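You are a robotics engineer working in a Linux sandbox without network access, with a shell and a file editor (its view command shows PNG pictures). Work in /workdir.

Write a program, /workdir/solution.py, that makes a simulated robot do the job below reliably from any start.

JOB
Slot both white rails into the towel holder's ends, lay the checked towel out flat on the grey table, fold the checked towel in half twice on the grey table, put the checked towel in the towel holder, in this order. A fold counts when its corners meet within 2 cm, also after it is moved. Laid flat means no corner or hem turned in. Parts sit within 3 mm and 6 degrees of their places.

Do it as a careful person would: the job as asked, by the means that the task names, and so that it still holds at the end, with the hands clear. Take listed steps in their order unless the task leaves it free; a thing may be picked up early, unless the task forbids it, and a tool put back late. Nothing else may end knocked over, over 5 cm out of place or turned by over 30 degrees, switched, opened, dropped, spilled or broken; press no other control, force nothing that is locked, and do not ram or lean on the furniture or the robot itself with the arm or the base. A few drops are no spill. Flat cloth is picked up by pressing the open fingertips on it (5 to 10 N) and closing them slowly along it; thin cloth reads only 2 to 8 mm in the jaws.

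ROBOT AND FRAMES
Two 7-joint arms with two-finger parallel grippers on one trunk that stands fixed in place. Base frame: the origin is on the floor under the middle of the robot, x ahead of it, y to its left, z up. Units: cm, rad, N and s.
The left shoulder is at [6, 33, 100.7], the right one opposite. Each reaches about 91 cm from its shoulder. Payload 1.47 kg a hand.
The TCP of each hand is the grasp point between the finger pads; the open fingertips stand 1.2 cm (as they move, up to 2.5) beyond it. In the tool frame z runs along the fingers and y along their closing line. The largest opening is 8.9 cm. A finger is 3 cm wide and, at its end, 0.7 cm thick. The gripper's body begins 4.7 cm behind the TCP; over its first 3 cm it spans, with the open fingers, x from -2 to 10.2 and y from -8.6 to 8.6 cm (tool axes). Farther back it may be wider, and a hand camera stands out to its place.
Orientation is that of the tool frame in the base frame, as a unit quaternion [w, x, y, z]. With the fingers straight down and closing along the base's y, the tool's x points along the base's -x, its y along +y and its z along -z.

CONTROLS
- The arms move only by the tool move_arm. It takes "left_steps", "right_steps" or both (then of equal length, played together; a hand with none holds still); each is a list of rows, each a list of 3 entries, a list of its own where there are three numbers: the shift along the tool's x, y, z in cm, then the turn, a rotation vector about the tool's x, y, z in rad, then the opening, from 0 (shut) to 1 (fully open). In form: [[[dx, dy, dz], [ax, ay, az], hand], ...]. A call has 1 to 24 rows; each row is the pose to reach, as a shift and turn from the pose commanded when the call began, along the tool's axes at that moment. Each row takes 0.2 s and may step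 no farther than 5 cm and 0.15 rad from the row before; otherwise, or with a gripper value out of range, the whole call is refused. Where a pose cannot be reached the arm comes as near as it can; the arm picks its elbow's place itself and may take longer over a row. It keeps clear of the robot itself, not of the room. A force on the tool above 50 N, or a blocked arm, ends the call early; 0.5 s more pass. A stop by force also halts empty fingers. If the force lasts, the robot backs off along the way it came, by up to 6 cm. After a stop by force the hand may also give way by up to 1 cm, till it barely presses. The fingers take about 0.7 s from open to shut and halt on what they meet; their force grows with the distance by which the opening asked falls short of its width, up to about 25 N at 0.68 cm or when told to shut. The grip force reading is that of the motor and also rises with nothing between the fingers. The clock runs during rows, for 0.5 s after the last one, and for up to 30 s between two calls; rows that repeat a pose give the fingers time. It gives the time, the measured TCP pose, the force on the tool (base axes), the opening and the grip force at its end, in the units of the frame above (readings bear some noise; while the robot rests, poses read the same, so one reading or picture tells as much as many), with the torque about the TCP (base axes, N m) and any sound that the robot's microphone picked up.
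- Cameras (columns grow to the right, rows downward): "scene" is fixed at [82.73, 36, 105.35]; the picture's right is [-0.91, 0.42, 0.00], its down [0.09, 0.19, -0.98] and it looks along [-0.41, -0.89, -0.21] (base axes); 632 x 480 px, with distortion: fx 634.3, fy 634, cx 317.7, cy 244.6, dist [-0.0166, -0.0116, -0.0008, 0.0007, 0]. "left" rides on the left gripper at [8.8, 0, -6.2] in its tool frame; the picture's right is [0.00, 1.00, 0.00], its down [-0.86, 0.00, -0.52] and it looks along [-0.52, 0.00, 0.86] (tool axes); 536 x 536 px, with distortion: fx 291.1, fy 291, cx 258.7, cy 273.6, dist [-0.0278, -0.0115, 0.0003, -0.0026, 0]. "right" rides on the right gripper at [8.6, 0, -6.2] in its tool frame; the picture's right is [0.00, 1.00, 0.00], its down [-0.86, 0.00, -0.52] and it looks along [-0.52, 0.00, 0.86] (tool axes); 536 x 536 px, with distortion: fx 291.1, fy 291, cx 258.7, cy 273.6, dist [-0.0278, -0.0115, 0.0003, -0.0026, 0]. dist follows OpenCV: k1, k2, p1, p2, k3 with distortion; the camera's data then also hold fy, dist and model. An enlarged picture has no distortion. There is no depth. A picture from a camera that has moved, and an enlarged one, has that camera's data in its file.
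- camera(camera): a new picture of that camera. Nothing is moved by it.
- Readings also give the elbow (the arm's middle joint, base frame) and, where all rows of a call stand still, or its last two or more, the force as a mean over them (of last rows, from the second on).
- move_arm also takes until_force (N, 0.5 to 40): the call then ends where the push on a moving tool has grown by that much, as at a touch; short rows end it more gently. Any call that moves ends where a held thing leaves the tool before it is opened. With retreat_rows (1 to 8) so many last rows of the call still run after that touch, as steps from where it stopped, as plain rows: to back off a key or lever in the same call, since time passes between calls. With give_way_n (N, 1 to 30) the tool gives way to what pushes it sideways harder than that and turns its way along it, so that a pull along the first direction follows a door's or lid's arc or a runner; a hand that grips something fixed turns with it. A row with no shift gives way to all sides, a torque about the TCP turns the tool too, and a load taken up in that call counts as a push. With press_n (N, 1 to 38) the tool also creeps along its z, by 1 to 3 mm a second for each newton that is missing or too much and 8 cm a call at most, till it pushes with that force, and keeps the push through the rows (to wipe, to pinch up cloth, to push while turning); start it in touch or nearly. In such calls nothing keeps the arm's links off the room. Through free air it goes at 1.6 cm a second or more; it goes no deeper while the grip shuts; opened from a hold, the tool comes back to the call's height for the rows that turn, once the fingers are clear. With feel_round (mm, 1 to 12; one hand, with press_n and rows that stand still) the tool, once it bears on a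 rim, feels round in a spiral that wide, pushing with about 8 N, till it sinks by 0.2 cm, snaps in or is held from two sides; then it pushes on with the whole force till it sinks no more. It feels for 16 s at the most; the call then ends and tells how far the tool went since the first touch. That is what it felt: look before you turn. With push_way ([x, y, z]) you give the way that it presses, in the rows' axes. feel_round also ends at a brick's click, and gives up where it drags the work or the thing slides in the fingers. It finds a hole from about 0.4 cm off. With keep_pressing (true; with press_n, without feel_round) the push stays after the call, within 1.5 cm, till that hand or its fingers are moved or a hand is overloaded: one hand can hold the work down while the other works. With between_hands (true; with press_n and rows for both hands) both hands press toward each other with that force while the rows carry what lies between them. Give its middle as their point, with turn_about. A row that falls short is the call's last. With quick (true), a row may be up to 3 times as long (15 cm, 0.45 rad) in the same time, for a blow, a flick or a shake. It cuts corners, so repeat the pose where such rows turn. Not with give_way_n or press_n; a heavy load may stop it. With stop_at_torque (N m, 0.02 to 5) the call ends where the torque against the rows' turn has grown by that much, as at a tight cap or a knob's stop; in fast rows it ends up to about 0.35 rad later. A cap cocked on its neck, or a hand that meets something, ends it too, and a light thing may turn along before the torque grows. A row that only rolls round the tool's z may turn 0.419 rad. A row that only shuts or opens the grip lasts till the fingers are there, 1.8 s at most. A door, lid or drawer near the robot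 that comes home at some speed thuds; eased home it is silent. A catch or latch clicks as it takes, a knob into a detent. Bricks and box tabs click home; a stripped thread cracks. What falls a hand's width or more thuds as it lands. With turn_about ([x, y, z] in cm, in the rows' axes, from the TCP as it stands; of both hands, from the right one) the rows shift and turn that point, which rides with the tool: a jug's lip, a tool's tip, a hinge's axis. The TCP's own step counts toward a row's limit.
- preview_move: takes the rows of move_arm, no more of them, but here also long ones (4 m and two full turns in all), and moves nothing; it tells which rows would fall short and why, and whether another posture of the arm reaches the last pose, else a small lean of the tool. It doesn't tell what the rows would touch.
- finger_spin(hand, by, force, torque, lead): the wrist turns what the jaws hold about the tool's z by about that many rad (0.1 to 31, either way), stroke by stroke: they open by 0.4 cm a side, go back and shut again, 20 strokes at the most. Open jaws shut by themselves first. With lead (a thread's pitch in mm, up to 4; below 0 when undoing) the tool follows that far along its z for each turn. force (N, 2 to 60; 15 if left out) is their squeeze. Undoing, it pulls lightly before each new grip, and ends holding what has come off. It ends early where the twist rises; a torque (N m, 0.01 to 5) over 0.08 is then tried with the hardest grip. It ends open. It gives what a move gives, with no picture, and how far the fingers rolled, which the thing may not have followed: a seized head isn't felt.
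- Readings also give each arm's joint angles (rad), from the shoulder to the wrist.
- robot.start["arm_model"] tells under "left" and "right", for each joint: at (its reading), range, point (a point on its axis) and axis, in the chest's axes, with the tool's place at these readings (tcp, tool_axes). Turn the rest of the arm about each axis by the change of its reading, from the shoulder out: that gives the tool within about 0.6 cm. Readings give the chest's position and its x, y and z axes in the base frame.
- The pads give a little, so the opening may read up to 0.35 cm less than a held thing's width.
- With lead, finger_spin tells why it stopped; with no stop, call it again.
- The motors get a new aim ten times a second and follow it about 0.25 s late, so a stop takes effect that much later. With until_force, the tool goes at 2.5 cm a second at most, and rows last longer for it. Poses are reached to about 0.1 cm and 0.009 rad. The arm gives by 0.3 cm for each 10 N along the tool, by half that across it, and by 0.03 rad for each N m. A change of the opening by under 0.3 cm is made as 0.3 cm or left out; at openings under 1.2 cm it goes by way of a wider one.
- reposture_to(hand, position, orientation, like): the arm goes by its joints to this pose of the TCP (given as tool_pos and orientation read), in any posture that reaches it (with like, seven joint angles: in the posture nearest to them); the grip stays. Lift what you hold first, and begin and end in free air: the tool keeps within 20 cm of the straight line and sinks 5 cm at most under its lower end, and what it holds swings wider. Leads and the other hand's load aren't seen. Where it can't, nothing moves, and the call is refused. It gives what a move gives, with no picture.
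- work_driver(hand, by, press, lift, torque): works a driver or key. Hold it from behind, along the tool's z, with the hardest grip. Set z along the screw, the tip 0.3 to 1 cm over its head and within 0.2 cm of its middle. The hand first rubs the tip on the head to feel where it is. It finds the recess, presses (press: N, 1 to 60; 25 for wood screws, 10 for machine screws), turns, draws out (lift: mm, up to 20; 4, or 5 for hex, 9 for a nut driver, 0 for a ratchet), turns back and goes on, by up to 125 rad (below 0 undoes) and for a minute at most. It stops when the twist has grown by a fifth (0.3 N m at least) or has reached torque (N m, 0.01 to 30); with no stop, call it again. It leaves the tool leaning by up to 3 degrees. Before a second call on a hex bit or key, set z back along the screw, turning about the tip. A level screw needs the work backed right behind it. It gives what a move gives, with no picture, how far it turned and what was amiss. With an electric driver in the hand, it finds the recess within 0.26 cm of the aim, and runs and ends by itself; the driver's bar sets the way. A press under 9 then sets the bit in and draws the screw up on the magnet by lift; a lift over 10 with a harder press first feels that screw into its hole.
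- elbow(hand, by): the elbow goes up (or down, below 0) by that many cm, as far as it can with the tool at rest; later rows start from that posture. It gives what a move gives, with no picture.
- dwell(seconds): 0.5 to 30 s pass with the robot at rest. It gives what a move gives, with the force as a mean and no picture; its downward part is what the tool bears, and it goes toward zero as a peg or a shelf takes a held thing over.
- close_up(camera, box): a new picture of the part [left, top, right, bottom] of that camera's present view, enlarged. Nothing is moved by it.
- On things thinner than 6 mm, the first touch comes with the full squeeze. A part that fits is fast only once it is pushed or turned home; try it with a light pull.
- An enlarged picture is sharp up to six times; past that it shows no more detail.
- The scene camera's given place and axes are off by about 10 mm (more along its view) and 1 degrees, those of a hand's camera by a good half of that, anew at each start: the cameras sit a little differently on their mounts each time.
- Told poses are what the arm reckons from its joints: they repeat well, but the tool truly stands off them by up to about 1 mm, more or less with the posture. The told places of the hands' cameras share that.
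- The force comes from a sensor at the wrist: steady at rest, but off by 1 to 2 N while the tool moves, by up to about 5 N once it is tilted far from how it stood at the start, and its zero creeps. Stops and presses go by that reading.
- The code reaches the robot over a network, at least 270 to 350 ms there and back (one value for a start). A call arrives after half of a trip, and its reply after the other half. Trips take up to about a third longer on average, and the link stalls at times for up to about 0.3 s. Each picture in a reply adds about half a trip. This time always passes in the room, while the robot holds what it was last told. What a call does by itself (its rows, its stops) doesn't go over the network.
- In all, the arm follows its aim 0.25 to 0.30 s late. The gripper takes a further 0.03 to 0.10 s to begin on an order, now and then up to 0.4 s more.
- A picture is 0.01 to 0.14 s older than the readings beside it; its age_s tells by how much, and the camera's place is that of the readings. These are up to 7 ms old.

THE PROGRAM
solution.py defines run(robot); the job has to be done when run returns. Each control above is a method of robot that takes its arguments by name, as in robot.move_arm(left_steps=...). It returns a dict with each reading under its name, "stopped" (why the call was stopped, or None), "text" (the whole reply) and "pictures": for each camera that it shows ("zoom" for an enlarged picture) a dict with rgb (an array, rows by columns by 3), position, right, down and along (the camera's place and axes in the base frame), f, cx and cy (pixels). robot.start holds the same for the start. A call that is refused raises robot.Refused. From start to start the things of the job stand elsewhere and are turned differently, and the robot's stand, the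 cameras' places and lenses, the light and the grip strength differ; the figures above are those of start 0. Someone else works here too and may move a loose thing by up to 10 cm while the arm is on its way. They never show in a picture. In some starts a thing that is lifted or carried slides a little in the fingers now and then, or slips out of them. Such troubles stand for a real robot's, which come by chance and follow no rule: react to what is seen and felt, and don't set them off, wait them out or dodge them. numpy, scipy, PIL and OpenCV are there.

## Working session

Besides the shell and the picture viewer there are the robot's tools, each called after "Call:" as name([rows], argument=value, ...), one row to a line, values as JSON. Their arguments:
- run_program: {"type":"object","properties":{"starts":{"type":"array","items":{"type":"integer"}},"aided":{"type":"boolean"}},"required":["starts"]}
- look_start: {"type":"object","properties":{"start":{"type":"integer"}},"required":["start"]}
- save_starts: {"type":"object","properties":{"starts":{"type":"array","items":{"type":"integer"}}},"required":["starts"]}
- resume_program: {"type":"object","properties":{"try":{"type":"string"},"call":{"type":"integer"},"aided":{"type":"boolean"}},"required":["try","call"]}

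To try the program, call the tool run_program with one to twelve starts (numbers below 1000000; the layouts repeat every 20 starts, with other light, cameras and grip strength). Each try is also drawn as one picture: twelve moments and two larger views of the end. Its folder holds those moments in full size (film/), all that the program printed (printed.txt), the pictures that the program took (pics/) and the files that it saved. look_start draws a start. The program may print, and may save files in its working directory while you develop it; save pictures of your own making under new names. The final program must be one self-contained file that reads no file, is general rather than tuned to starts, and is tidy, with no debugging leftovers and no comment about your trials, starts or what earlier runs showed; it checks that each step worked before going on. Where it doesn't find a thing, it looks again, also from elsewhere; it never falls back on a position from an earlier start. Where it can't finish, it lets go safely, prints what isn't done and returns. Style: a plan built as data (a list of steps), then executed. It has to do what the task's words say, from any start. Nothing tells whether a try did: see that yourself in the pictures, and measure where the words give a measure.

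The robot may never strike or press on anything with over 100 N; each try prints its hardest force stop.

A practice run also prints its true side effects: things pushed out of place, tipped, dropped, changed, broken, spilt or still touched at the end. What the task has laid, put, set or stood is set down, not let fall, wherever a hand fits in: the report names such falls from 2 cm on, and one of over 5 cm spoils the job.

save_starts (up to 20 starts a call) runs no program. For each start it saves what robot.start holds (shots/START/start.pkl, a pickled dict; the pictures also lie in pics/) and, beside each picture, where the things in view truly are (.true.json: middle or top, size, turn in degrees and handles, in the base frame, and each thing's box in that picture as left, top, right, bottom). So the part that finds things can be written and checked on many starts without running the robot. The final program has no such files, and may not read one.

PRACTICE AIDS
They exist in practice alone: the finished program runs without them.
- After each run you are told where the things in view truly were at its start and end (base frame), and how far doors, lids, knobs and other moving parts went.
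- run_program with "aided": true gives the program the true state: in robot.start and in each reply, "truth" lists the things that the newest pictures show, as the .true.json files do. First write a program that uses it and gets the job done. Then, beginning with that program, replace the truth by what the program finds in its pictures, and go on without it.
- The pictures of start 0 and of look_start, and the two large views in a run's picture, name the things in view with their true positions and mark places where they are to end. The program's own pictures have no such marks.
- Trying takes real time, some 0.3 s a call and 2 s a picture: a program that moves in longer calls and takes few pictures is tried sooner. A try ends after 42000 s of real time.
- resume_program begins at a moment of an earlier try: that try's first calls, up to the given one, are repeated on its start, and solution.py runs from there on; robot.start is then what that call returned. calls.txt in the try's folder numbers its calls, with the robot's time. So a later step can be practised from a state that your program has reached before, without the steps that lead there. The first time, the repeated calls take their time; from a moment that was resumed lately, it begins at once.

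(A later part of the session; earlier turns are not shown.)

```bash
cd /workdir; cat src/00_head.py src/10_arms.py src/20_view.py
```

```text
"""Slot two rails into a towel holder, spread a towel, fold it twice and lay it in the holder.

Lengths are in cm, angles in rad, forces in N; places are in the robot's base frame.
"""
import math
from dataclasses import dataclass, replace

import cv2
import numpy as np
from scipy import ndimage, optimize
from scipy.spatial.transform import Rotation

PI = math.pi
HANDS = ("left", "right")
TABLE_Z = 74.0


class Trouble(Exception):
    """A step did not go as planned."""


class Slipped(Trouble):
    """A hand has lost what it held."""


def unit(v):
    v = np.asarray(v, float)
    return v / np.linalg.norm(v)


def heading(angle):
    return np.array([math.cos(angle), math.sin(angle)])


def angle_of(v):
    return math.atan2(v[1], v[0])


def left_of(v):
    return np.array([-v[1], v[0]])


def at_height(xy, z):
    xy = np.asarray(xy, float)[..., :2]
    return np.concatenate([xy, np.full(xy.shape[:-1] + (1,), float(z))], axis=-1)


def nearest_turn(angle, near, period=PI):
    """The angle, give or take whole periods, that lies closest to near."""
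    return angle + period * round((near - angle) / period)


def rectangle(centre, angle, length, width):
    along = heading(angle)
    signs = np.array([[1, 1], [-1, 1], [-1, -1], [1, -1]]) / 2
    return np.asarray(centre)[:2] + signs[:, :1] * length * along + signs[:, 1:] * width * left_of(along)


# ---------------------------------------------------------------- arms

SHOULDER = {"left": np.array([6.0, 33.0, 100.7]), "right": np.array([6.0, -33.0, 100.7])}
WRIST_BACK, WRIST_ASIDE, WRIST_RANGE = 24.68, 7.6, 63.8
FULL_GAP = 8.89
ROWS_PER_CALL = 24
ROW_TURN = 0.135


def orientation(yaw, lean=(0.0, 0.0)):
    """Tool axes with the fingers down, turned by yaw and then leant toward the given (x, y).

    At yaw 0 the jaws close along y and the camera is on the robot's side.
    """
    tip = Rotation.from_rotvec([lean[1], -lean[0], 0.0])
    return (tip * Rotation.from_euler("z", yaw)).as_matrix() @ np.diag([-1.0, 1.0, -1.0])


def outward(hand, pos):
    return unit(np.asarray(pos)[:2] - SHOULDER[hand][:2])


def easy_yaw(hand, pos):
    """The yaw in the middle of the wrist's range."""
    return angle_of(outward(hand, pos)) + PI


def closing_yaw(hand, pos, line):
    """The easier of the two yaws that close the jaws along this line."""
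    return nearest_turn(angle_of(line) - PI / 2, easy_yaw(hand, pos))


def stretch(hand, pos, axes):
    """How far the wrist is from the shoulder in this pose."""
    span = np.asarray(pos) - WRIST_BACK * axes[:, 2] - SHOULDER[hand]
    along = span @ axes[:, 2]
    return math.hypot(along, math.sqrt(max(span @ span - along**2, 0.0)) - WRIST_ASIDE)


def lean_to_reach(hand, pos, lean=(0.0, 0.0), way=None, limit=WRIST_RANGE):
    """The given lean, with as little added along way (default: outward) as brings pos into reach."""
    out = outward(hand, pos)
    way = out if way is None else unit(way) * math.copysign(1.0, np.dot(way, out))
    lean = np.asarray(lean, float)
    amounts = np.arange(0.0, 1.8, 0.01)
    spans = []
    for amount in amounts:
        spans.append(stretch(hand, pos, orientation(0.0, lean + amount * way)))
        if spans[-1] <= limit:
            break
    return lean + amounts[int(np.argmin(spans))] * way


def tip_length(gap):
    """How far the fingertips stand beyond the TCP at this opening."""
    return 2.5 - 0.0155 * gap**2


@dataclass
class Aim:
    """Where a hand is to go. A yaw or gap of None stays as it is."""
    pos: np.ndarray
    yaw: float = None
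    gap: float = None
    lean: tuple = (0.0, 0.0)

    @classmethod
    def of(cls, pos, axes):
        fingers = axes[:, 2]
        sideways = np.linalg.norm(fingers[:2])
        lean = fingers[:2] * math.atan2(sideways, -fingers[2]) / max(sideways, 1e-9)
        turn = orientation(0.0, lean).T @ axes
        return cls(pos, -math.atan2(turn[1, 0], turn[0, 0]), None, lean)


class Arms:
    """Moves the hands along straight legs and keeps their latest readings."""

    def __init__(self, robot):
        self.robot = robot
        self.readings = dict(robot.start)
        self.gap = {hand: self.width(hand) for hand in HANDS}
        self.holding = set()

    def call(self, control, **arguments):
        try:
            reply = getattr(self.robot, control)(**arguments)
        except self.robot.Refused as refusal:
            raise Trouble(f"{control} was refused: {refusal}") from refusal
        if control != "preview_move":
            self.readings.update(reply)
        return reply

    def pos(self, hand):
        return np.array(self.readings[hand + "_tool_pos"], float)

    def axes(self, hand):
        w, x, y, z = self.readings[hand + "_orientation"]
        return Rotation.from_quat([x, y, z, w]).as_matrix()

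    def width(self, hand):
        return self.readings[hand + "_gripper_width"]

    def force(self, hand):
        return np.array(self.readings[hand + "_wrist_force"], float)

    def here(self, hand):
        """The present pose as an Aim."""
        aim = Aim.of(self.pos(hand), self.axes(hand))
        roll = self.readings[hand + "_joint angles"][6] * (1 if hand == "left" else -1)
        return replace(aim, yaw=nearest_turn(aim.yaw, easy_yaw(hand, aim.pos) + roll, 2 * PI), gap=self.gap[hand])

    def _frames(self, legs, step):
        """Poses, one for each row, that lead through the legs; a leg maps hands to Aims."""
        last = {hand: self.here(hand) for leg in legs for hand in leg}
        frames = []
        for leg in legs:
            goal = dict(last)
            for hand, aim in leg.items():
                pos = np.asarray(aim.pos, float)
                yaw = last[hand].yaw if aim.yaw is None else aim.yaw
                goal[hand] = Aim(pos, nearest_turn(yaw, easy_yaw(hand, pos), 2 * PI),
                                 last[hand].gap if aim.gap is None else aim.gap, lean_to_reach(hand, pos, aim.lean))
            count = max(max(np.linalg.norm(goal[hand].pos - last[hand].pos) / step,
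                            math.hypot(goal[hand].yaw - last[hand].yaw,
                                       np.linalg.norm(goal[hand].lean - last[hand].lean)) / ROW_TURN, 1)
                        for hand in goal)
            while True:
                part = [{hand: self._between(hand, last[hand], goal[hand], share) for hand in goal}
                        for share in np.linspace(0, 1, math.ceil(count) + 1)]
                turns = [Rotation.from_matrix(a[hand][1].T @ b[hand][1]).magnitude()
                         for a, b in zip(part, part[1:]) for hand in goal]
                if max(turns) <= ROW_TURN or count > 150:
                    break
                count *= 1.15
            frames += part[1:]
            last = goal
        return frames

    @staticmethod
    def _between(hand, start, end, share):
        pos = start.pos + share * (end.pos - start.pos)
        lean = lean_to_reach(hand, pos, start.lean + share * (end.lean - start.lean), limit=WRIST_RANGE + 0.7)
        return pos, orientation(start.yaw + share * (end.yaw - start.yaw), lean), end.gap

    def _rows(self, frames):
        rows = {}
        for hand in frames[0]:
            pos, axes = self.pos(hand), self.axes(hand)
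            rows[hand + "_steps"] = [
                [(axes.T @ (p - pos)).tolist(), Rotation.from_matrix(axes.T @ r).as_rotvec().tolist(),
                 float(np.clip(gap / FULL_GAP, 0, 1))] for p, r, gap in (frame[hand] for frame in frames)]
        return rows

    def play(self, frames, **options):
        """Runs the frames. True if they all ran, False if a touch that was asked for ended them."""
        while frames:
            part, frames = frames[:ROWS_PER_CALL], frames[ROWS_PER_CALL:]
            reply = self.call("move_arm", **self._rows(part), **options)
            self.gap.update({hand: frame[2] for hand, frame in part[-1].items()})
            stopped = reply["stopped"]
            if stopped and "left the tool" in stopped:
                if any(f"{hand} hand" in stopped for hand in self.holding):
                    raise Slipped(stopped)
                away = [sum(np.linalg.norm(f[hand][0] - self.pos(hand)) +
                            10 * np.linalg.norm(f[hand][1] - self.axes(hand)) for hand in f) for f in part]
                frames = part[int(np.argmin(away)):] + frames
            elif stopped and "until_force" in options and "limit" not in stopped:
                return False
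            elif stopped:
                raise Trouble(stopped)
            elif "out of reach" in reply["text"]:
                if any(np.linalg.norm(f[0] - self.pos(hand)) > 1.0 for hand, f in part[-1].items()):
                    raise Trouble(next(line for line in reply["text"].splitlines() if "out of reach" in line))
        return True

    def go(self, *legs, step=4.5, rest=0, **options):
        """Moves through the legs, at most step a row, then rests for so many rows."""
        frames = self._frames(legs, step)
        return self.play(frames + frames[-1:] * rest, **options)

    def can_go(self, *legs):
        frames = self._frames(legs, 4.5)
        keep = np.unique(np.linspace(0, len(frames) - 1, ROWS_PER_CALL).round().astype(int))
        return "every row is in reach" in self.call("preview_move", **self._rows([frames[i] for i in keep]))

    def shifted(self, hand, shift, gap=None):
        here = self.here(hand)
        return replace(here, pos=here.pos + shift, gap=gap)


# ---------------------------------------------------------------- pictures

LENS = np.array([8.6, 0.0, -6.4])
CLEAR_TILT = 0.27
CLEAR_WAY = np.array([-math.sin(CLEAR_TILT), 0.0, math.cos(CLEAR_TILT)])


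def tone(colours):
    red, green, blue = np.moveaxis(np.log(colours + 4.0), -1, 0)
    return np.stack([red - green, green - blue, green], axis=-1)


class View:
    """A picture of a hand camera. mount (a turn and a shift in the camera's axes) corrects its stated place."""

    def __init__(self, picture, mount, hand_open=True):
        self.hand_open = hand_open
        self.rgb = np.asarray(picture["rgb"])
        self.mount = mount
        self.stated_place = np.array(picture["position"], float)
        self.stated_axes = np.array([picture["right"], picture["down"], picture["along"]], float).T
        self.focal = np.array([picture["f"], picture.get("fy", picture["f"])], float)
        self.middle = np.array([picture["cx"], picture["cy"]], float)
        self.dist = np.array(picture.get("dist", np.zeros(5)), float)
        tones = tone(self.rgb[:int(self.middle[1]):4, ::4].astype(np.float32)).reshape(-1, 3)
        pale = tones[(tones[:, 0] < 0.13) & (abs(tones[:, 1] - 0.1) < 0.17) & (tones[:, 2] > 4.4)]
        self.table_tone = np.median(pale if len(pale) else tones, axis=0)

    def pose(self, mount=None):
        mount = self.mount if mount is None else mount
        return (self.stated_place + self.stated_axes @ mount[3:],
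                self.stated_axes @ Rotation.from_rotvec(mount[:3]).as_matrix())

    def project(self, points, mount=None):
        place, axes = self.pose(mount)
        local = (points - place) @ axes
        x, y = np.moveaxis(np.clip(local[..., :2] / np.maximum(local[..., 2:], 1e-3), -1.3, 1.3), -1, 0)
        k1, k2, p1, p2, k3 = self.dist
        r2 = x * x + y * y
        scale = 1 + r2 * (k1 + r2 * (k2 + r2 * k3))
        bent = np.stack([x * scale + 2 * p1 * x * y + p2 * (r2 + 2 * x * x),
                         y * scale + p1 * (r2 + 2 * y * y) + 2 * p2 * x * y], axis=-1)
        return bent * self.focal + self.middle

    def clear(self, pixels):
        """Which pixels lie inside the picture and beside the hand."""
        height, width = self.rgb.shape[:2]
        x, y = np.moveaxis((pixels - self.middle) / self.focal, -1, 0)
        inside = (pixels > 2).all(-1) & (pixels[..., 0] < width - 3) & (pixels[..., 1] < height - 3)
        beside = abs(x) < 0.27 if self.hand_open else (abs(x) < 0.14) | (abs(x) > 0.42)
        return inside & ((y < 0.13) | (beside & (y < 0.62)))

    def colours(self, pixels):
        pixels = pixels.astype(np.float32)
        return cv2.remap(self.rgb.astype(np.float32), pixels[..., 0], pixels[..., 1], cv2.INTER_LINEAR,
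                         borderMode=cv2.BORDER_REPLICATE)

    def tones(self, points):
        """Redness, yellowness and lightness against the table at a grid of points, and which are in view."""
        pixels = self.project(points)
        return tone(self.colours(pixels)) - self.table_tone, self.clear(pixels)


class Eye:
    """The right hand's camera."""

    def __init__(self, arms):
        self.arms = arms
        self.mount = np.zeros(6)

    def snap(self):
        picture = self.arms.call("camera", camera="right")["pictures"]["right"]
        return View(picture, self.mount, self.arms.width("right") > 8)

    @staticmethod
    def aim_at(target, distance, yaw):
        """A pose that has the target amid the clear part of the picture, as steeply as the arm can."""
        for slant in np.arange(0.0, 1.0, 0.05):
            lean = -CLEAR_TILT * heading(yaw) + slant * outward("right", target)
            axes = orientation(yaw, lean)
            pos = np.asarray(target) - axes @ (distance * CLEAR_WAY + LENS)
            if stretch("right", pos, axes) <= WRIST_RANGE:
                break
        return Aim(pos, yaw, FULL_GAP, lean)

    def look(self, target, distance, yaw=PI / 2):
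        self.arms.go({"right": self.aim_at(at_height(target, TABLE_Z), distance, yaw)}, rest=1)
        return self.snap()


class Chart:
    """A square grid over the table, for pictures redrawn as if from straight above. Rows run along x."""

    def __init__(self, centre, half, cell):
        self.cell = cell
        self.origin = np.asarray(centre, float)[:2] - half
        self.size = int(2 * half / cell) + 1
        self.points = self.origin + cell * np.moveaxis(np.indices((self.size, self.size)), 0, -1)

    def draw(self, view, z=TABLE_Z):
        return view.tones(at_height(self.points, z))

    def place(self, pixels):
        """Table coordinates of OpenCV points."""
        return self.origin + self.cell * np.asarray(pixels, float)[..., ::-1]

    def pixel(self, points):
        return ((np.asarray(points, float)[..., :2] - self.origin) / self.cell)[..., ::-1]

    def disc(self, radius):
        size = 2 * max(1, round(radius / self.cell)) + 1
        return cv2.getStructuringElement(cv2.MORPH_ELLIPSE, (size, size))

    def tidy(self, mask, close, clean):
        """The mask with gaps up to one radius closed and specks up to the other removed."""
        mask = cv2.morphologyEx(mask.astype(np.uint8), cv2.MORPH_CLOSE, self.disc(close))
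        return cv2.morphologyEx(mask, cv2.MORPH_OPEN, self.disc(clean)) > 0

    def grown(self, mask, radius):
        return cv2.dilate(mask.astype(np.uint8), self.disc(radius)) > 0

    def patches(self, mask, least_area):
        """The connected parts of a mask, largest first."""
        labels, count = ndimage.label(mask)
        areas = np.bincount(labels.ravel(), minlength=count + 1)[1:] * self.cell**2
        return [labels == k + 1 for k in np.argsort(-areas) if areas[k] >= least_area]

    def box_round(self, mask):
        """Centre, direction of the long side, length and width of the least rectangle round a mask."""
        corners = cv2.boxPoints(cv2.minAreaRect(self.points[mask].astype(np.float32))).astype(float)
        short, long = sorted([corners[1] - corners[0], corners[2] - corners[1]], key=np.linalg.norm)
        return corners.mean(0), angle_of(long), np.linalg.norm(long), np.linalg.norm(short)

    def fill(self, polygon):
        mask = np.zeros((self.size, self.size), np.uint8)
        cv2.fillPoly(mask, [np.int32(np.round(self.pixel(polygon) * 16))], 1, shift=4)
        return mask > 0
```

```bash
cd /workdir; cat src/30_holder.py src/40_rails.py
```

```text
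# ---------------------------------------------------------------- seeing the holder and the rails

HOLDER_SIZE = np.array([34.0, 23.0, 5.0])
BOARD = 0.8
FLOOR_Z, RIM_Z = TABLE_Z + BOARD, TABLE_Z + HOLDER_SIZE[2]
SLOT_OFFSET, SLOT_WIDTH, RIB = 15.6, 1.8, 0.4
RAIL_SIZE, RAIL_ROUNDING = np.array([21.2, 1.4, 4.2]), 0.13
MOUNT_SPREAD = np.array([0.01, 0.01, 0.01, 0.5, 0.5, 0.8])
BOX_EDGES = [(a, a | bit) for a in range(8) for bit in (1, 2, 4) if not a & bit]
BOX_CORNERS = np.array([[(k >> axis & 1) - 0.5 for axis in range(3)] for k in range(8)])


FIXED = (0.0,) * 6
ON_TABLE = (1.0, 1.0, 0.0, 0.0, 0.0, 0.1)
CLOSE_BY = (0.5, 0.5, 0.2, 0.003, 0.003, 0.02)
IN_JAWS = (1.0, 0.2, 0.5, 0.0, 0.05, 0.01)


@dataclass
class Body:
    """A rigid thing made of boxes, each a middle and a size in the thing's own axes.

    The thing reaches by rounding beyond its boxes. play tells how freely it may be shifted along and
    turned about its axes to fit a picture.
    """
    boxes: list
    white: bool
    centre: np.ndarray
    axes: np.ndarray
    rounding: float = 0.0
    play: tuple = ON_TABLE

    @property
    def angle(self):
        return angle_of(self.axes[:, 0])

    def moved(self, change):
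        return replace(self, centre=self.to_world(change[:3]),
                       axes=self.axes @ Rotation.from_rotvec(change[3:]).as_matrix())

    def to_world(self, local):
        return self.centre + np.asarray(local) @ self.axes.T

    def to_local(self, points):
        return (np.asarray(points) - self.centre) @ self.axes

    def depth(self, origin, rays):
        """How far along each ray the thing is met, or infinity."""
        start, rays = self.to_local(origin), rays @ self.axes + 1e-12
        nearest = np.full(len(rays), np.inf)
        for middle, size in self.boxes:
            one, other = (middle - size / 2 - start) / rays, (middle + size / 2 - start) / rays
            enter, leave = np.minimum(one, other).max(1), np.maximum(one, other).min(1)
            nearest = np.where((enter < leave) & (enter > 0), np.minimum(nearest, enter), nearest)
        return nearest

    def edge_points(self, spacing):
        """Points along the edges and the edges' directions there, in the thing's own axes."""
        points, ways = [], []
        for middle, size in self.boxes:
            corners = middle + BOX_CORNERS * size
            for a, b in BOX_EDGES:
                span = corners[b] - corners[a]
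                count = max(5, int(np.linalg.norm(span) / spacing))
                points.append(corners[a] + span * np.linspace(0, 1, count + 2)[1:-1, None])
                ways.append(np.tile(unit(span), (count, 1)))
        return np.concatenate(points), np.concatenate(ways)


def level_axes(angle):
    return Rotation.from_euler("z", angle).as_matrix()


def holder_at(centre, angle):
    length, width, height = HOLDER_SIZE
    boxes = [([0, 0, BOARD / 2], [length, width, BOARD])]
    for side in (1, -1):
        boxes.append(([0, side * (width - BOARD) / 2, height / 2], [length, BOARD, height]))
        for end in (1, -1):
            boxes.append(([end * (SLOT_OFFSET + (SLOT_WIDTH + RIB) / 2), side * (width - 3 * BOARD) / 2, height / 2],
                          [RIB, BOARD, height]))
    return Body(list(np.array(boxes, float)), False, at_height(centre, TABLE_Z), level_axes(angle))


def rail_at(centre, angle, ground=FLOOR_Z):
    return Body([(np.zeros(3), RAIL_SIZE - 2 * RAIL_ROUNDING)], True, at_height(centre, ground + RAIL_SIZE[2] / 2),
                level_axes(angle), RAIL_ROUNDING)


def rail_in_slot(holder, end):
    return rail_at(holder.to_world([end * SLOT_OFFSET, 0, 0]), holder.angle + PI / 2)


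def is_wood(tones):
    red, yellow = tones[..., 0], tones[..., 1]
    return (red > 0.12) & (yellow > 0.05) & (yellow < 1.6 * red)


def spot_holder(view, near):
    """A rough pose of the holder, or None."""
    chart = Chart(near, 50, 0.4)
    tones, seen = chart.draw(view, TABLE_Z + 2.5)
    patches = chart.patches(chart.tidy(chart.tidy(is_wood(tones) & seen, 0.4, 0.8), 2.0, 3.0), 150)
    return holder_at(*chart.box_round(patches[0])[:2]) if patches else None


def locate_holder(view, rough):
    """The holder fitted to a picture, and the share of its outline found.

    A slotted rail hides the end of the floor, so the lengthwise place is first taken from the walls' tops.
    """
    holder = fit_bodies([view], [rough], view.mount, reaches=(16, 8))[0][0]
    along = np.arange(-22, 22.01, 0.1)
    tops = [[(x, side * (HOLDER_SIZE[1] - BOARD) / 2, HOLDER_SIZE[2]) for x in along] for side in (1, -1)]
    tones, seen = view.tones(holder.to_world(tops))
    wooden = np.where(seen, np.clip(tones[..., 0] / 0.1 - 1, -1, 1), 0).sum(0)
    shift = max(np.arange(-3.5, 3.51, 0.1), key=lambda x: wooden[abs(along - x) < HOLDER_SIZE[0] / 2].sum())
    bodies, _, shares = fit_bodies([view], [holder.moved([shift, 0, 0, 0, 0, 0])], view.mount, reaches=(4, 2, 2))
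    return bodies[0], shares[0]


def is_seated(view, holder, end):
    """Whether a rail is down in this slot: its inner face shows pale, and its outline is in place."""
    home = rail_in_slot(holder, end)
    face = np.array([[(along, end * RAIL_SIZE[1] / 2, up) for along in range(-9, 10)] for up in (-1.2, 0, 1.2)])
    floor = [[(x, y, BOARD) for x in range(-14, 15, 2)] for y in range(-9, 10, 2)]
    face_hue, floor_hue = (paleness(view.colours(view.project(points)))
                           for points in (home.to_world(face), holder.to_world(floor)))
    covered = np.mean(face_hue > np.percentile(floor_hue, 30) + 0.07)
    bodies, _, shares = fit_bodies([view], [home, replace(holder, play=FIXED)], view.mount, reaches=(4, 2))
    log("  end", end, covered, np.median(face_hue), np.percentile(floor_hue, 30), shares[0], home.to_local(bodies[0].centre), math.degrees(bodies[0].angle - home.angle))
    return (covered > 0.3 and shares[0] > 0.55 and np.linalg.norm(bodies[0].centre - home.centre) < 0.4 and
            abs(nearest_turn(bodies[0].angle - home.angle, 0)) < 0.025)


def spot_rails(view, holder, filled=()):
    """Rough poses of the loose rails that stand in the holder: bright bars, sought in every direction."""
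    chart = Chart(holder.centre, 24, 0.2)
    tones, seen = chart.draw(view, FLOOR_Z + RAIL_SIZE[2] - 0.5)
    blue = tones[..., 2] - tones[..., 1]
    wood = is_wood(tones) & seen
    if not wood.any():
        return []
    blue = np.where(seen, np.clip((blue - np.median(blue[wood])) / 0.6, 0, 1), 0.5).astype(np.float32)
    inside = chart.fill(rectangle(holder.centre, holder.angle, HOLDER_SIZE[0], HOLDER_SIZE[1] - 2))
    for end in filled:
        inside &= ~chart.fill(rectangle(rail_in_slot(holder, end).centre, holder.angle, 5, HOLDER_SIZE[1]))
    stencil = Chart((0, 0), 13, chart.cell)
    angles = holder.angle + np.radians(np.arange(0, 180, 3))
    scores = []
    for angle in angles:
        bar = stencil.fill(rectangle((0, 0), angle, RAIL_SIZE[0], RAIL_SIZE[1]))
        flanks = [stencil.fill(rectangle(side * 2.1 * left_of(heading(angle)), angle, RAIL_SIZE[0], 1.4))
                  for side in (1, -1)]
        means = [cv2.filter2D(blue, -1, np.float32(part / part.sum())) for part in [bar] + flanks]
        ring = stencil.fill(rectangle((0, 0), angle, RAIL_SIZE[0] + 2, RAIL_SIZE[1])) & ~bar
        beyond = cv2.filter2D(blue, -1, np.float32(ring / ring.sum()))
        scores.append((means[0] - np.maximum(means[1], means[2]) - 0.1 * beyond) * inside)
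    scores, rails = np.array(scores), []
    while len(rails) + len(filled) < 2 and scores.max() > 0.2:
        k, row, column = np.unravel_index(scores.argmax(), scores.shape)
        rails.append(rail_at(chart.points[row, column], angles[k]))
        scores[:, chart.fill(rectangle(rails[-1].centre, angles[k], 2 * RAIL_SIZE[0], 4.0))] = 0
    return rails


def paleness(colours, black=30):
    """High for white and grey, low for wood and for what is darker than black."""
    return colours[..., 2] / (colours[..., 0] + black)


def find_steps(colours, by_hue, black):
    """Where each row of colours steps from dark or wooden to pale, and whether it does."""
    if by_hue:
        profiles = 200 * paleness(ndimage.gaussian_filter1d(colours, 3.0, axis=1), black)
    else:
        change = colours[:, -6:].mean(1) - colours[:, :6].mean(1)
        profiles = np.einsum("ijk,ik->ij", colours, change) / (np.linalg.norm(change, axis=1, keepdims=True) + 1)
        profiles *= (paleness(colours[:, -6:].mean(1), black) > paleness(colours[:, :6].mean(1), black) + 0.06)[:, None]
    slopes = ndimage.gaussian_filter1d(profiles, 3.0, order=1)
    peaks = slopes[:, 8:-8].argmax(1) + 8
    before, top, after = (slopes[np.arange(len(peaks)), peaks + k] for k in (-1, 0, 1))
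    return (peaks + 0.5 * (before - after) / np.minimum(before - 2 * top + after, -1e-6),
            (top > 0.8) & (top >= before) & (top >= after))


def match_edges(view, mount, bodies, reach):
    """Finds, within reach pixels of where the bodies' outlines should be, where they are in the picture.

    Gives for each body its outline points (own axes), the pixels found, the outline's normals there,
    and the number of points that were sought.
    """
    place, _ = view.pose(mount)
    offsets = np.arange(-reach - 2, reach + 2.01, 0.25)
    matches = []
    for body in bodies:
        local, ways = body.edge_points(0.6)
        points, ways = body.to_world(local), ways @ body.axes.T
        rays = points - place
        aside = np.cross(rays, ways)
        aside *= (np.linalg.norm(rays, axis=1) / view.focal[0] / (np.linalg.norm(aside, axis=1) + 1e-9))[:, None]

        def pale_at(shift):
            depths = np.array([other.depth(place, rays + shift * aside) for other in bodies])
            whites = np.array([other.white for other in bodies])[depths.argmin(0)]
            return np.where(np.isinf(depths.min(0)), 1.0, whites)

        rise = pale_at(0.05) - pale_at(-0.05)
        hidden = np.min([other.depth(place, rays) for other in bodies], axis=0) < 0.999
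        pixels = view.project(points, mount)
        usable = (rise != 0) & (rise == pale_at(2.5) - pale_at(-2.5)) & ~hidden & view.clear(pixels)
        if not usable.any():
            matches.append((local[:0], pixels[:0], pixels[:0], 0))
            continue
        tangents = view.project(points + 0.1 * ways, mount) - pixels
        normals = tangents[:, ::-1] * [-1, 1] / (np.linalg.norm(tangents, axis=1, keepdims=True) + 1e-9)
        normals *= np.sign(np.sum(normals * (view.project(points + aside, mount) - pixels), 1) * rise)[:, None]
        local, pixels, normals = local[usable], pixels[usable], normals[usable]
        rim = view.project(points + body.rounding * aside / np.linalg.norm(aside, axis=1, keepdims=True), mount)
        bulge = abs(np.sum((rim[usable] - pixels) * normals, 1))
        lines = pixels[:, None] + (offsets - bulge[:, None])[..., None] * normals[:, None]
        shifts, good = find_steps(view.colours(lines), reach > 2, 30 if body.white else 3)
        matches.append((local[good], (pixels + (offsets[0] + 0.25 * shifts[:, None]) * normals)[good], normals[good], len(local)))
    return matches


def fit_bodies(views, bodies, mount, calibrate=False, reaches=(8, 4, 2, 2)):
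    """Shifts and turns the bodies on the table till their outlines fit the pictures.

    With calibrate, the camera's mount is fitted too. Gives the bodies, the mount, and for each body the
    share of its outline that was found in its place.
    """
    scale = np.concatenate([body.play for body in bodies] + [MOUNT_SPREAD * calibrate])
    free = scale > 0
    for reach in reaches:
        matches = [match_edges(view, mount, bodies, reach) for view in views]

        def unpack(values):
            changes = np.zeros(len(scale))
            changes[free] = values * scale[free]
            return [body.moved(change) for body, change in zip(bodies, changes.reshape(-1, 6))], mount + changes[-6:]

        def misses(values):
            moved, trial = unpack(values)
            return [np.concatenate([np.sum((view.project(body.to_world(found[k][0]), trial) - found[k][1]) *
                                           found[k][2], 1) for view, found in zip(views, matches)])
                    for k, body in enumerate(moved)]

        def cost(values):
            miss = np.concatenate(misses(values))
            return np.concatenate([miss / (1 + (8 * miss / reach)**2)**0.25, 0.2 * reach * values,
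                                   math.sqrt(2 * reach) * unpack(values)[1] / MOUNT_SPREAD])

        values = optimize.least_squares(cost, np.zeros(free.sum()), max_nfev=20).x
        shares = [np.sum(abs(miss) < 1.4) / max(12, sum(found[k][3] for found in matches))
                  for k, miss in enumerate(misses(values))]
        bodies, mount = unpack(values)
    return bodies, mount, shares


# ---------------------------------------------------------------- slotting the rails

GRIP_OFF_CENTRE = 3.0
GRIP_DEPTH = 1.0
ENTRY_TILT = 0.047
SIGHTING = {"height": 0.8, "short": 0.4, "inward": 3.8}
END_PLAY = (HOLDER_SIZE[1] - 2 * BOARD - RAIL_SIZE[0]) / 2
SEARCH_SPOTS = [(50, -48), (50, -15), (45, -70), (70, -40), (50, 10)]


class HolderWork:
    """Keeps track of the holder and slots its rails, with the right hand."""

    def __init__(self, arms, eye):
        self.arms, self.eye = arms, eye
        self.holder = None
        self.loose, self.empty_ends = [], [1, -1]

    def search(self):
        for spot in SEARCH_SPOTS:
            self.holder = spot_holder(self.eye.look(spot, 55), spot)
            if self.holder:
                return
        raise Trouble("the towel holder is not in sight")

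    def view_from_above(self):
        """A picture with the holder in its middle; the holder's rough pose is taken from it."""
        for _ in range(4):
            if self.holder is None:
                self.search()
            centre = self.holder.centre
            view = self.eye.look(centre, 38, easy_yaw("right", centre))
            self.holder = spot_holder(view, centre)
            if self.holder and np.linalg.norm(self.holder.centre - centre) < 5:
                return view
        raise Trouble("the towel holder could not be brought into view")

    def calibrate(self):
        """Finds how the camera really sits on its mount, from pictures of the holder taken all round."""
        views = [self.view_from_above()]
        bodies = [self.holder] + spot_rails(views[0], self.holder)
        centre = self.holder.centre[:2]
        for turn, distance, aside in ((-PI / 2, 30, 0), (-0.3, 42, 11), (0.3, 42, -11), (PI / 2, 24, 0)):
            yaw = easy_yaw("right", centre) + turn
            views.append(self.eye.look(centre + aside * left_of(heading(yaw)), distance, yaw))
        bodies, mount, shares = fit_bodies(views, bodies, np.zeros(6), True, (20, 12, 6, 3, 2, 2))
        log("calibrated", mount, shares, bodies[0].centre, math.degrees(bodies[0].angle))
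        if shares[0] < 0.55 or max(abs(mount) / MOUNT_SPREAD) > 4:
            raise Trouble("the pictures of the towel holder do not agree")
        self.eye.mount, self.holder = mount, bodies[0]

    def inspect(self):
        """Looks where the holder is, which of its slots are empty and where loose rails stand."""
        self.read(self.view_from_above())

    def read(self, view):
        self.holder, share = locate_holder(view, self.holder)
        if share < 0.4:
            raise Trouble("the towel holder's outline could not be made out")
        filled = [end for end in (1, -1) if is_seated(view, self.holder, end)]
        self.empty_ends = [end for end in (1, -1) if end not in filled]
        bodies = [self.holder] + spot_rails(view, self.holder, filled)
        bodies, _, shares = fit_bodies([view], bodies, view.mount, reaches=(6, 3, 2))
        log("inspect", shares, bodies[0].centre, [bodies[0].to_local(b.centre) for b in bodies[1:]])
        self.loose = [rail for rail, share in zip(bodies[1:], shares[1:]) if share > 0.35]

    def choose_way(self):
        """Which slot the first loose rail goes to, the yaw to grip it with and the turn to give it.

        The turn is to pass by the other rail, and the wrist is to stay well within its range.
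        """
        rail, ways = self.loose[0], []
        for end in self.empty_ends:
            spot = self.holder.to_world([end * (SLOT_OFFSET - SIGHTING["inward"]), 0, 0])
            for yaw in (rail.angle, rail.angle + PI):
                yaw = nearest_turn(yaw, easy_yaw("right", rail.centre), 2 * PI)
                for side in (1, -1):
                    turn = nearest_turn(self.holder.angle + side * PI / 2 - yaw, 0, 2 * PI)
                    swept = at_height([spot[:2] + along * heading(yaw + share * turn)
                                       for along in range(-10, 11) for share in np.linspace(0, 1, 10)], TABLE_Z)
                    crosses = any((abs(other.to_local(swept)[:, :2]) < RAIL_SIZE[:2] / 2 + 0.3).all(1).any()
                                  for other in self.loose[1:])
                    strain = max(abs(yaw - easy_yaw("right", rail.centre)), abs(yaw + turn - easy_yaw("right", spot)))
                    ways.append((strain + 10 * (strain > 2.45) + 2 * crosses + 0.2 * abs(turn), end, side, yaw))
        return min(ways)[1:]

    def pick_rail(self, yaw):
        """Grips the first loose rail so that its end lies under the camera, and gives it in the tool's axes."""
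        arms, rail = self.arms, self.loose[0]
        arms.go({"right": Aim(at_height(rail.centre, RIM_Z + 9), yaw, FULL_GAP)}, rest=1)
        bodies, _, shares = fit_bodies([self.eye.snap()], self.loose + [self.holder], self.eye.mount)
        log("near", shares, rail.to_local(bodies[0].centre), self.holder.to_local(bodies[-1].centre))
        if shares[0] < 0.5 or np.linalg.norm(bodies[0].centre - rail.centre) > 0.9:
            raise Trouble("the rail is no longer where it was")
        rail = bodies[0]
        yaw = nearest_turn(rail.angle, yaw)
        grip = rail.centre + at_height(-GRIP_OFF_CENTRE * heading(yaw), RAIL_SIZE[2] / 2 - GRIP_DEPTH)
        arms.go({"right": Aim(grip + [0, 0, 4.5], yaw, 4.5)})
        if not arms.go({"right": Aim(grip, yaw)}, until_force=6):
            raise Trouble("the fingers met something above the rail")
        arms.go({"right": arms.shifted("right", 0, gap=0)})
        if abs(arms.width("right") - RAIL_SIZE[1]) > 0.35:
            raise Trouble("the rail is not in the jaws")
        arms.holding.add("right")
        held = self.in_tool(replace(rail, axes=level_axes(yaw + PI), play=IN_JAWS))
        return replace(held, centre=held.centre * [1, 0, 1])

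    def in_tool(self, body):
        axes = self.arms.axes("right")
        return replace(body, centre=(body.centre - self.arms.pos("right")) @ axes, axes=axes.T @ body.axes)

    def in_room(self, held):
        axes = self.arms.axes("right")
        return replace(held, centre=self.arms.pos("right") + axes @ held.centre, axes=axes @ held.axes)

    def over_slot(self, held, slot, height, short=0.0, tilt=0.0, inward=0.0):
        """The hand's pose that has the rail's end under the camera so high above the rim and so far short of home.

        slot names the holder's end and the wall that the camera is over. With tilt, the other end is the higher one.
        """
        end, side = slot
        axes = self.holder.axes @ level_axes(-side * PI / 2) @ Rotation.from_euler("y", tilt).as_matrix()
        corner = self.holder.to_world([end * (SLOT_OFFSET - inward), side * (short - RAIL_SIZE[0] / 2),
                                       HOLDER_SIZE[2] + height])
        tool_axes = axes @ held.axes.T
        return Aim.of(corner - axes @ (RAIL_SIZE * [0.5, 0, -0.5]) - tool_axes @ held.centre, tool_axes)

    def measure(self, held):
        """Sees in one picture how the rail sits in the jaws and where the holder is from there."""
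        if self.arms.width("right") < RAIL_SIZE[1] / 2:
            raise Slipped("the rail has left the jaws")
        rail, holder = self.in_room(held), replace(self.holder, play=CLOSE_BY)
        view = self.eye.snap()
        dump("held", (view, rail, holder))
        bodies, _, shares = fit_bodies([view], [rail, holder], self.eye.mount, reaches=(40, 20, 10, 5, 2, 2))
        log("held", shares, rail.to_local(bodies[0].centre), np.degrees(Rotation.from_matrix(rail.axes.T @ bodies[0].axes).as_rotvec()), holder.to_local(bodies[1].centre), np.degrees(Rotation.from_matrix(holder.axes.T @ bodies[1].axes).as_rotvec()))
        if min(shares) < 0.4:
            raise Trouble("the rail and its slot could not be made out")
        self.holder = bodies[1]
        return self.in_tool(bodies[0])

    def carry(self, held, slot):
        """Brings the rail beside its slot, and gives how it sits in the jaws there."""
        arms = self.arms
        start, sighting = arms.here("right"), self.over_slot(held, slot, **SIGHTING)
        spot = self.holder.to_world([slot[0] * (SLOT_OFFSET - SIGHTING["inward"]), 0, 0])
        lengthwise = self.holder.axes[:, 0] * self.holder.axes[:, 0].dot(spot - self.in_room(held).centre)
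        raised = replace(start, pos=at_height(start.pos, sighting.pos[2]))
        arms.go({"right": raised}, {"right": replace(raised, pos=raised.pos + lengthwise)}, {"right": sighting},
                step=1.5, rest=2)
        for _ in range(3):
            seen = self.measure(held)
            ends = [[RAIL_SIZE[0] / 2, 0, 0], [-RAIL_SIZE[0] / 2, 0, 0]]
            slide = np.linalg.norm(seen.to_world(ends) - held.to_world(ends), axis=1).max()
            if slide < 0.7:
                return seen
            held = seen
            arms.go({"right": arms.shifted("right", np.array([0, 0, slide]))},
                    {"right": self.over_slot(held, slot, **SIGHTING)}, step=1.5, rest=2)
        raise Trouble("the rail keeps sliding in the jaws")

    def push_home(self, held, slot):
        """Dips one end of the rail into its slot, sets it against the wall, levels it and lowers it."""
        arms = self.arms
        hover = {"right": self.over_slot(held, slot, 0.45, 0.3, ENTRY_TILT)}
        arms.go(hover, step=1, rest=1)
        arms.go(hover, rest=1)
        dump("hover", (self.eye.snap(), self.in_room(held), self.holder))
        way_in = [{"right": self.over_slot(held, slot, *pose)} for pose in
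                  ((-0.65, 0.3, ENTRY_TILT), (-0.65, -END_PLAY / 2, ENTRY_TILT), (-1.1, -END_PLAY / 2, 0.0))]
        ok = arms.go(*way_in, step=0.15, until_force=5)
        log("in", ok, arms.pos("right") - way_in[-1]["right"].pos, arms.force("right"), arms.readings["right_torque"])
        dump("dipped", (self.eye.snap(), self.in_room(held), self.holder))
        home = self.over_slot(held, slot, FLOOR_Z - RIM_Z)
        if arms.pos("right")[2] < way_in[-1]["right"].pos[2] + 0.5:
            ok = arms.go({"right": self.over_slot(held, slot, -1.5)},
                    {"right": replace(home, pos=home.pos - [0, 0, 0.8])}, step=0.3, until_force=7)
        log("home", ok, arms.pos("right") - home.pos, arms.force("right"))
        if arms.pos("right")[2] > home.pos[2] + 0.45:
            raise Trouble("the rail does not go into its slot")

    def slot_rail(self):
        """Slots a loose rail; if it will not go in, it is stood back where it was."""
        arms = self.arms
        end, side, yaw = self.choose_way()
        held = self.pick_rail(yaw)
        origin = arms.here("right")
        try:
            self.push_home(self.carry(held, (end, side)), (end, side))
        except Slipped:
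            raise
        except Trouble:
            above = replace(origin, pos=origin.pos + [0, 0, 9.5])
            arms.go({"right": replace(arms.here("right"), pos=at_height(arms.pos("right"), above.pos[2]))},
                    {"right": above}, step=1.5)
            arms.go({"right": replace(origin, pos=origin.pos - [0, 0, 1])}, step=0.4, until_force=8)
            raise
        finally:
            arms.holding.clear()
            arms.go({"right": arms.shifted("right", 0, gap=4)}, {"right": arms.shifted("right", np.array([0, 0, 10]))})
```

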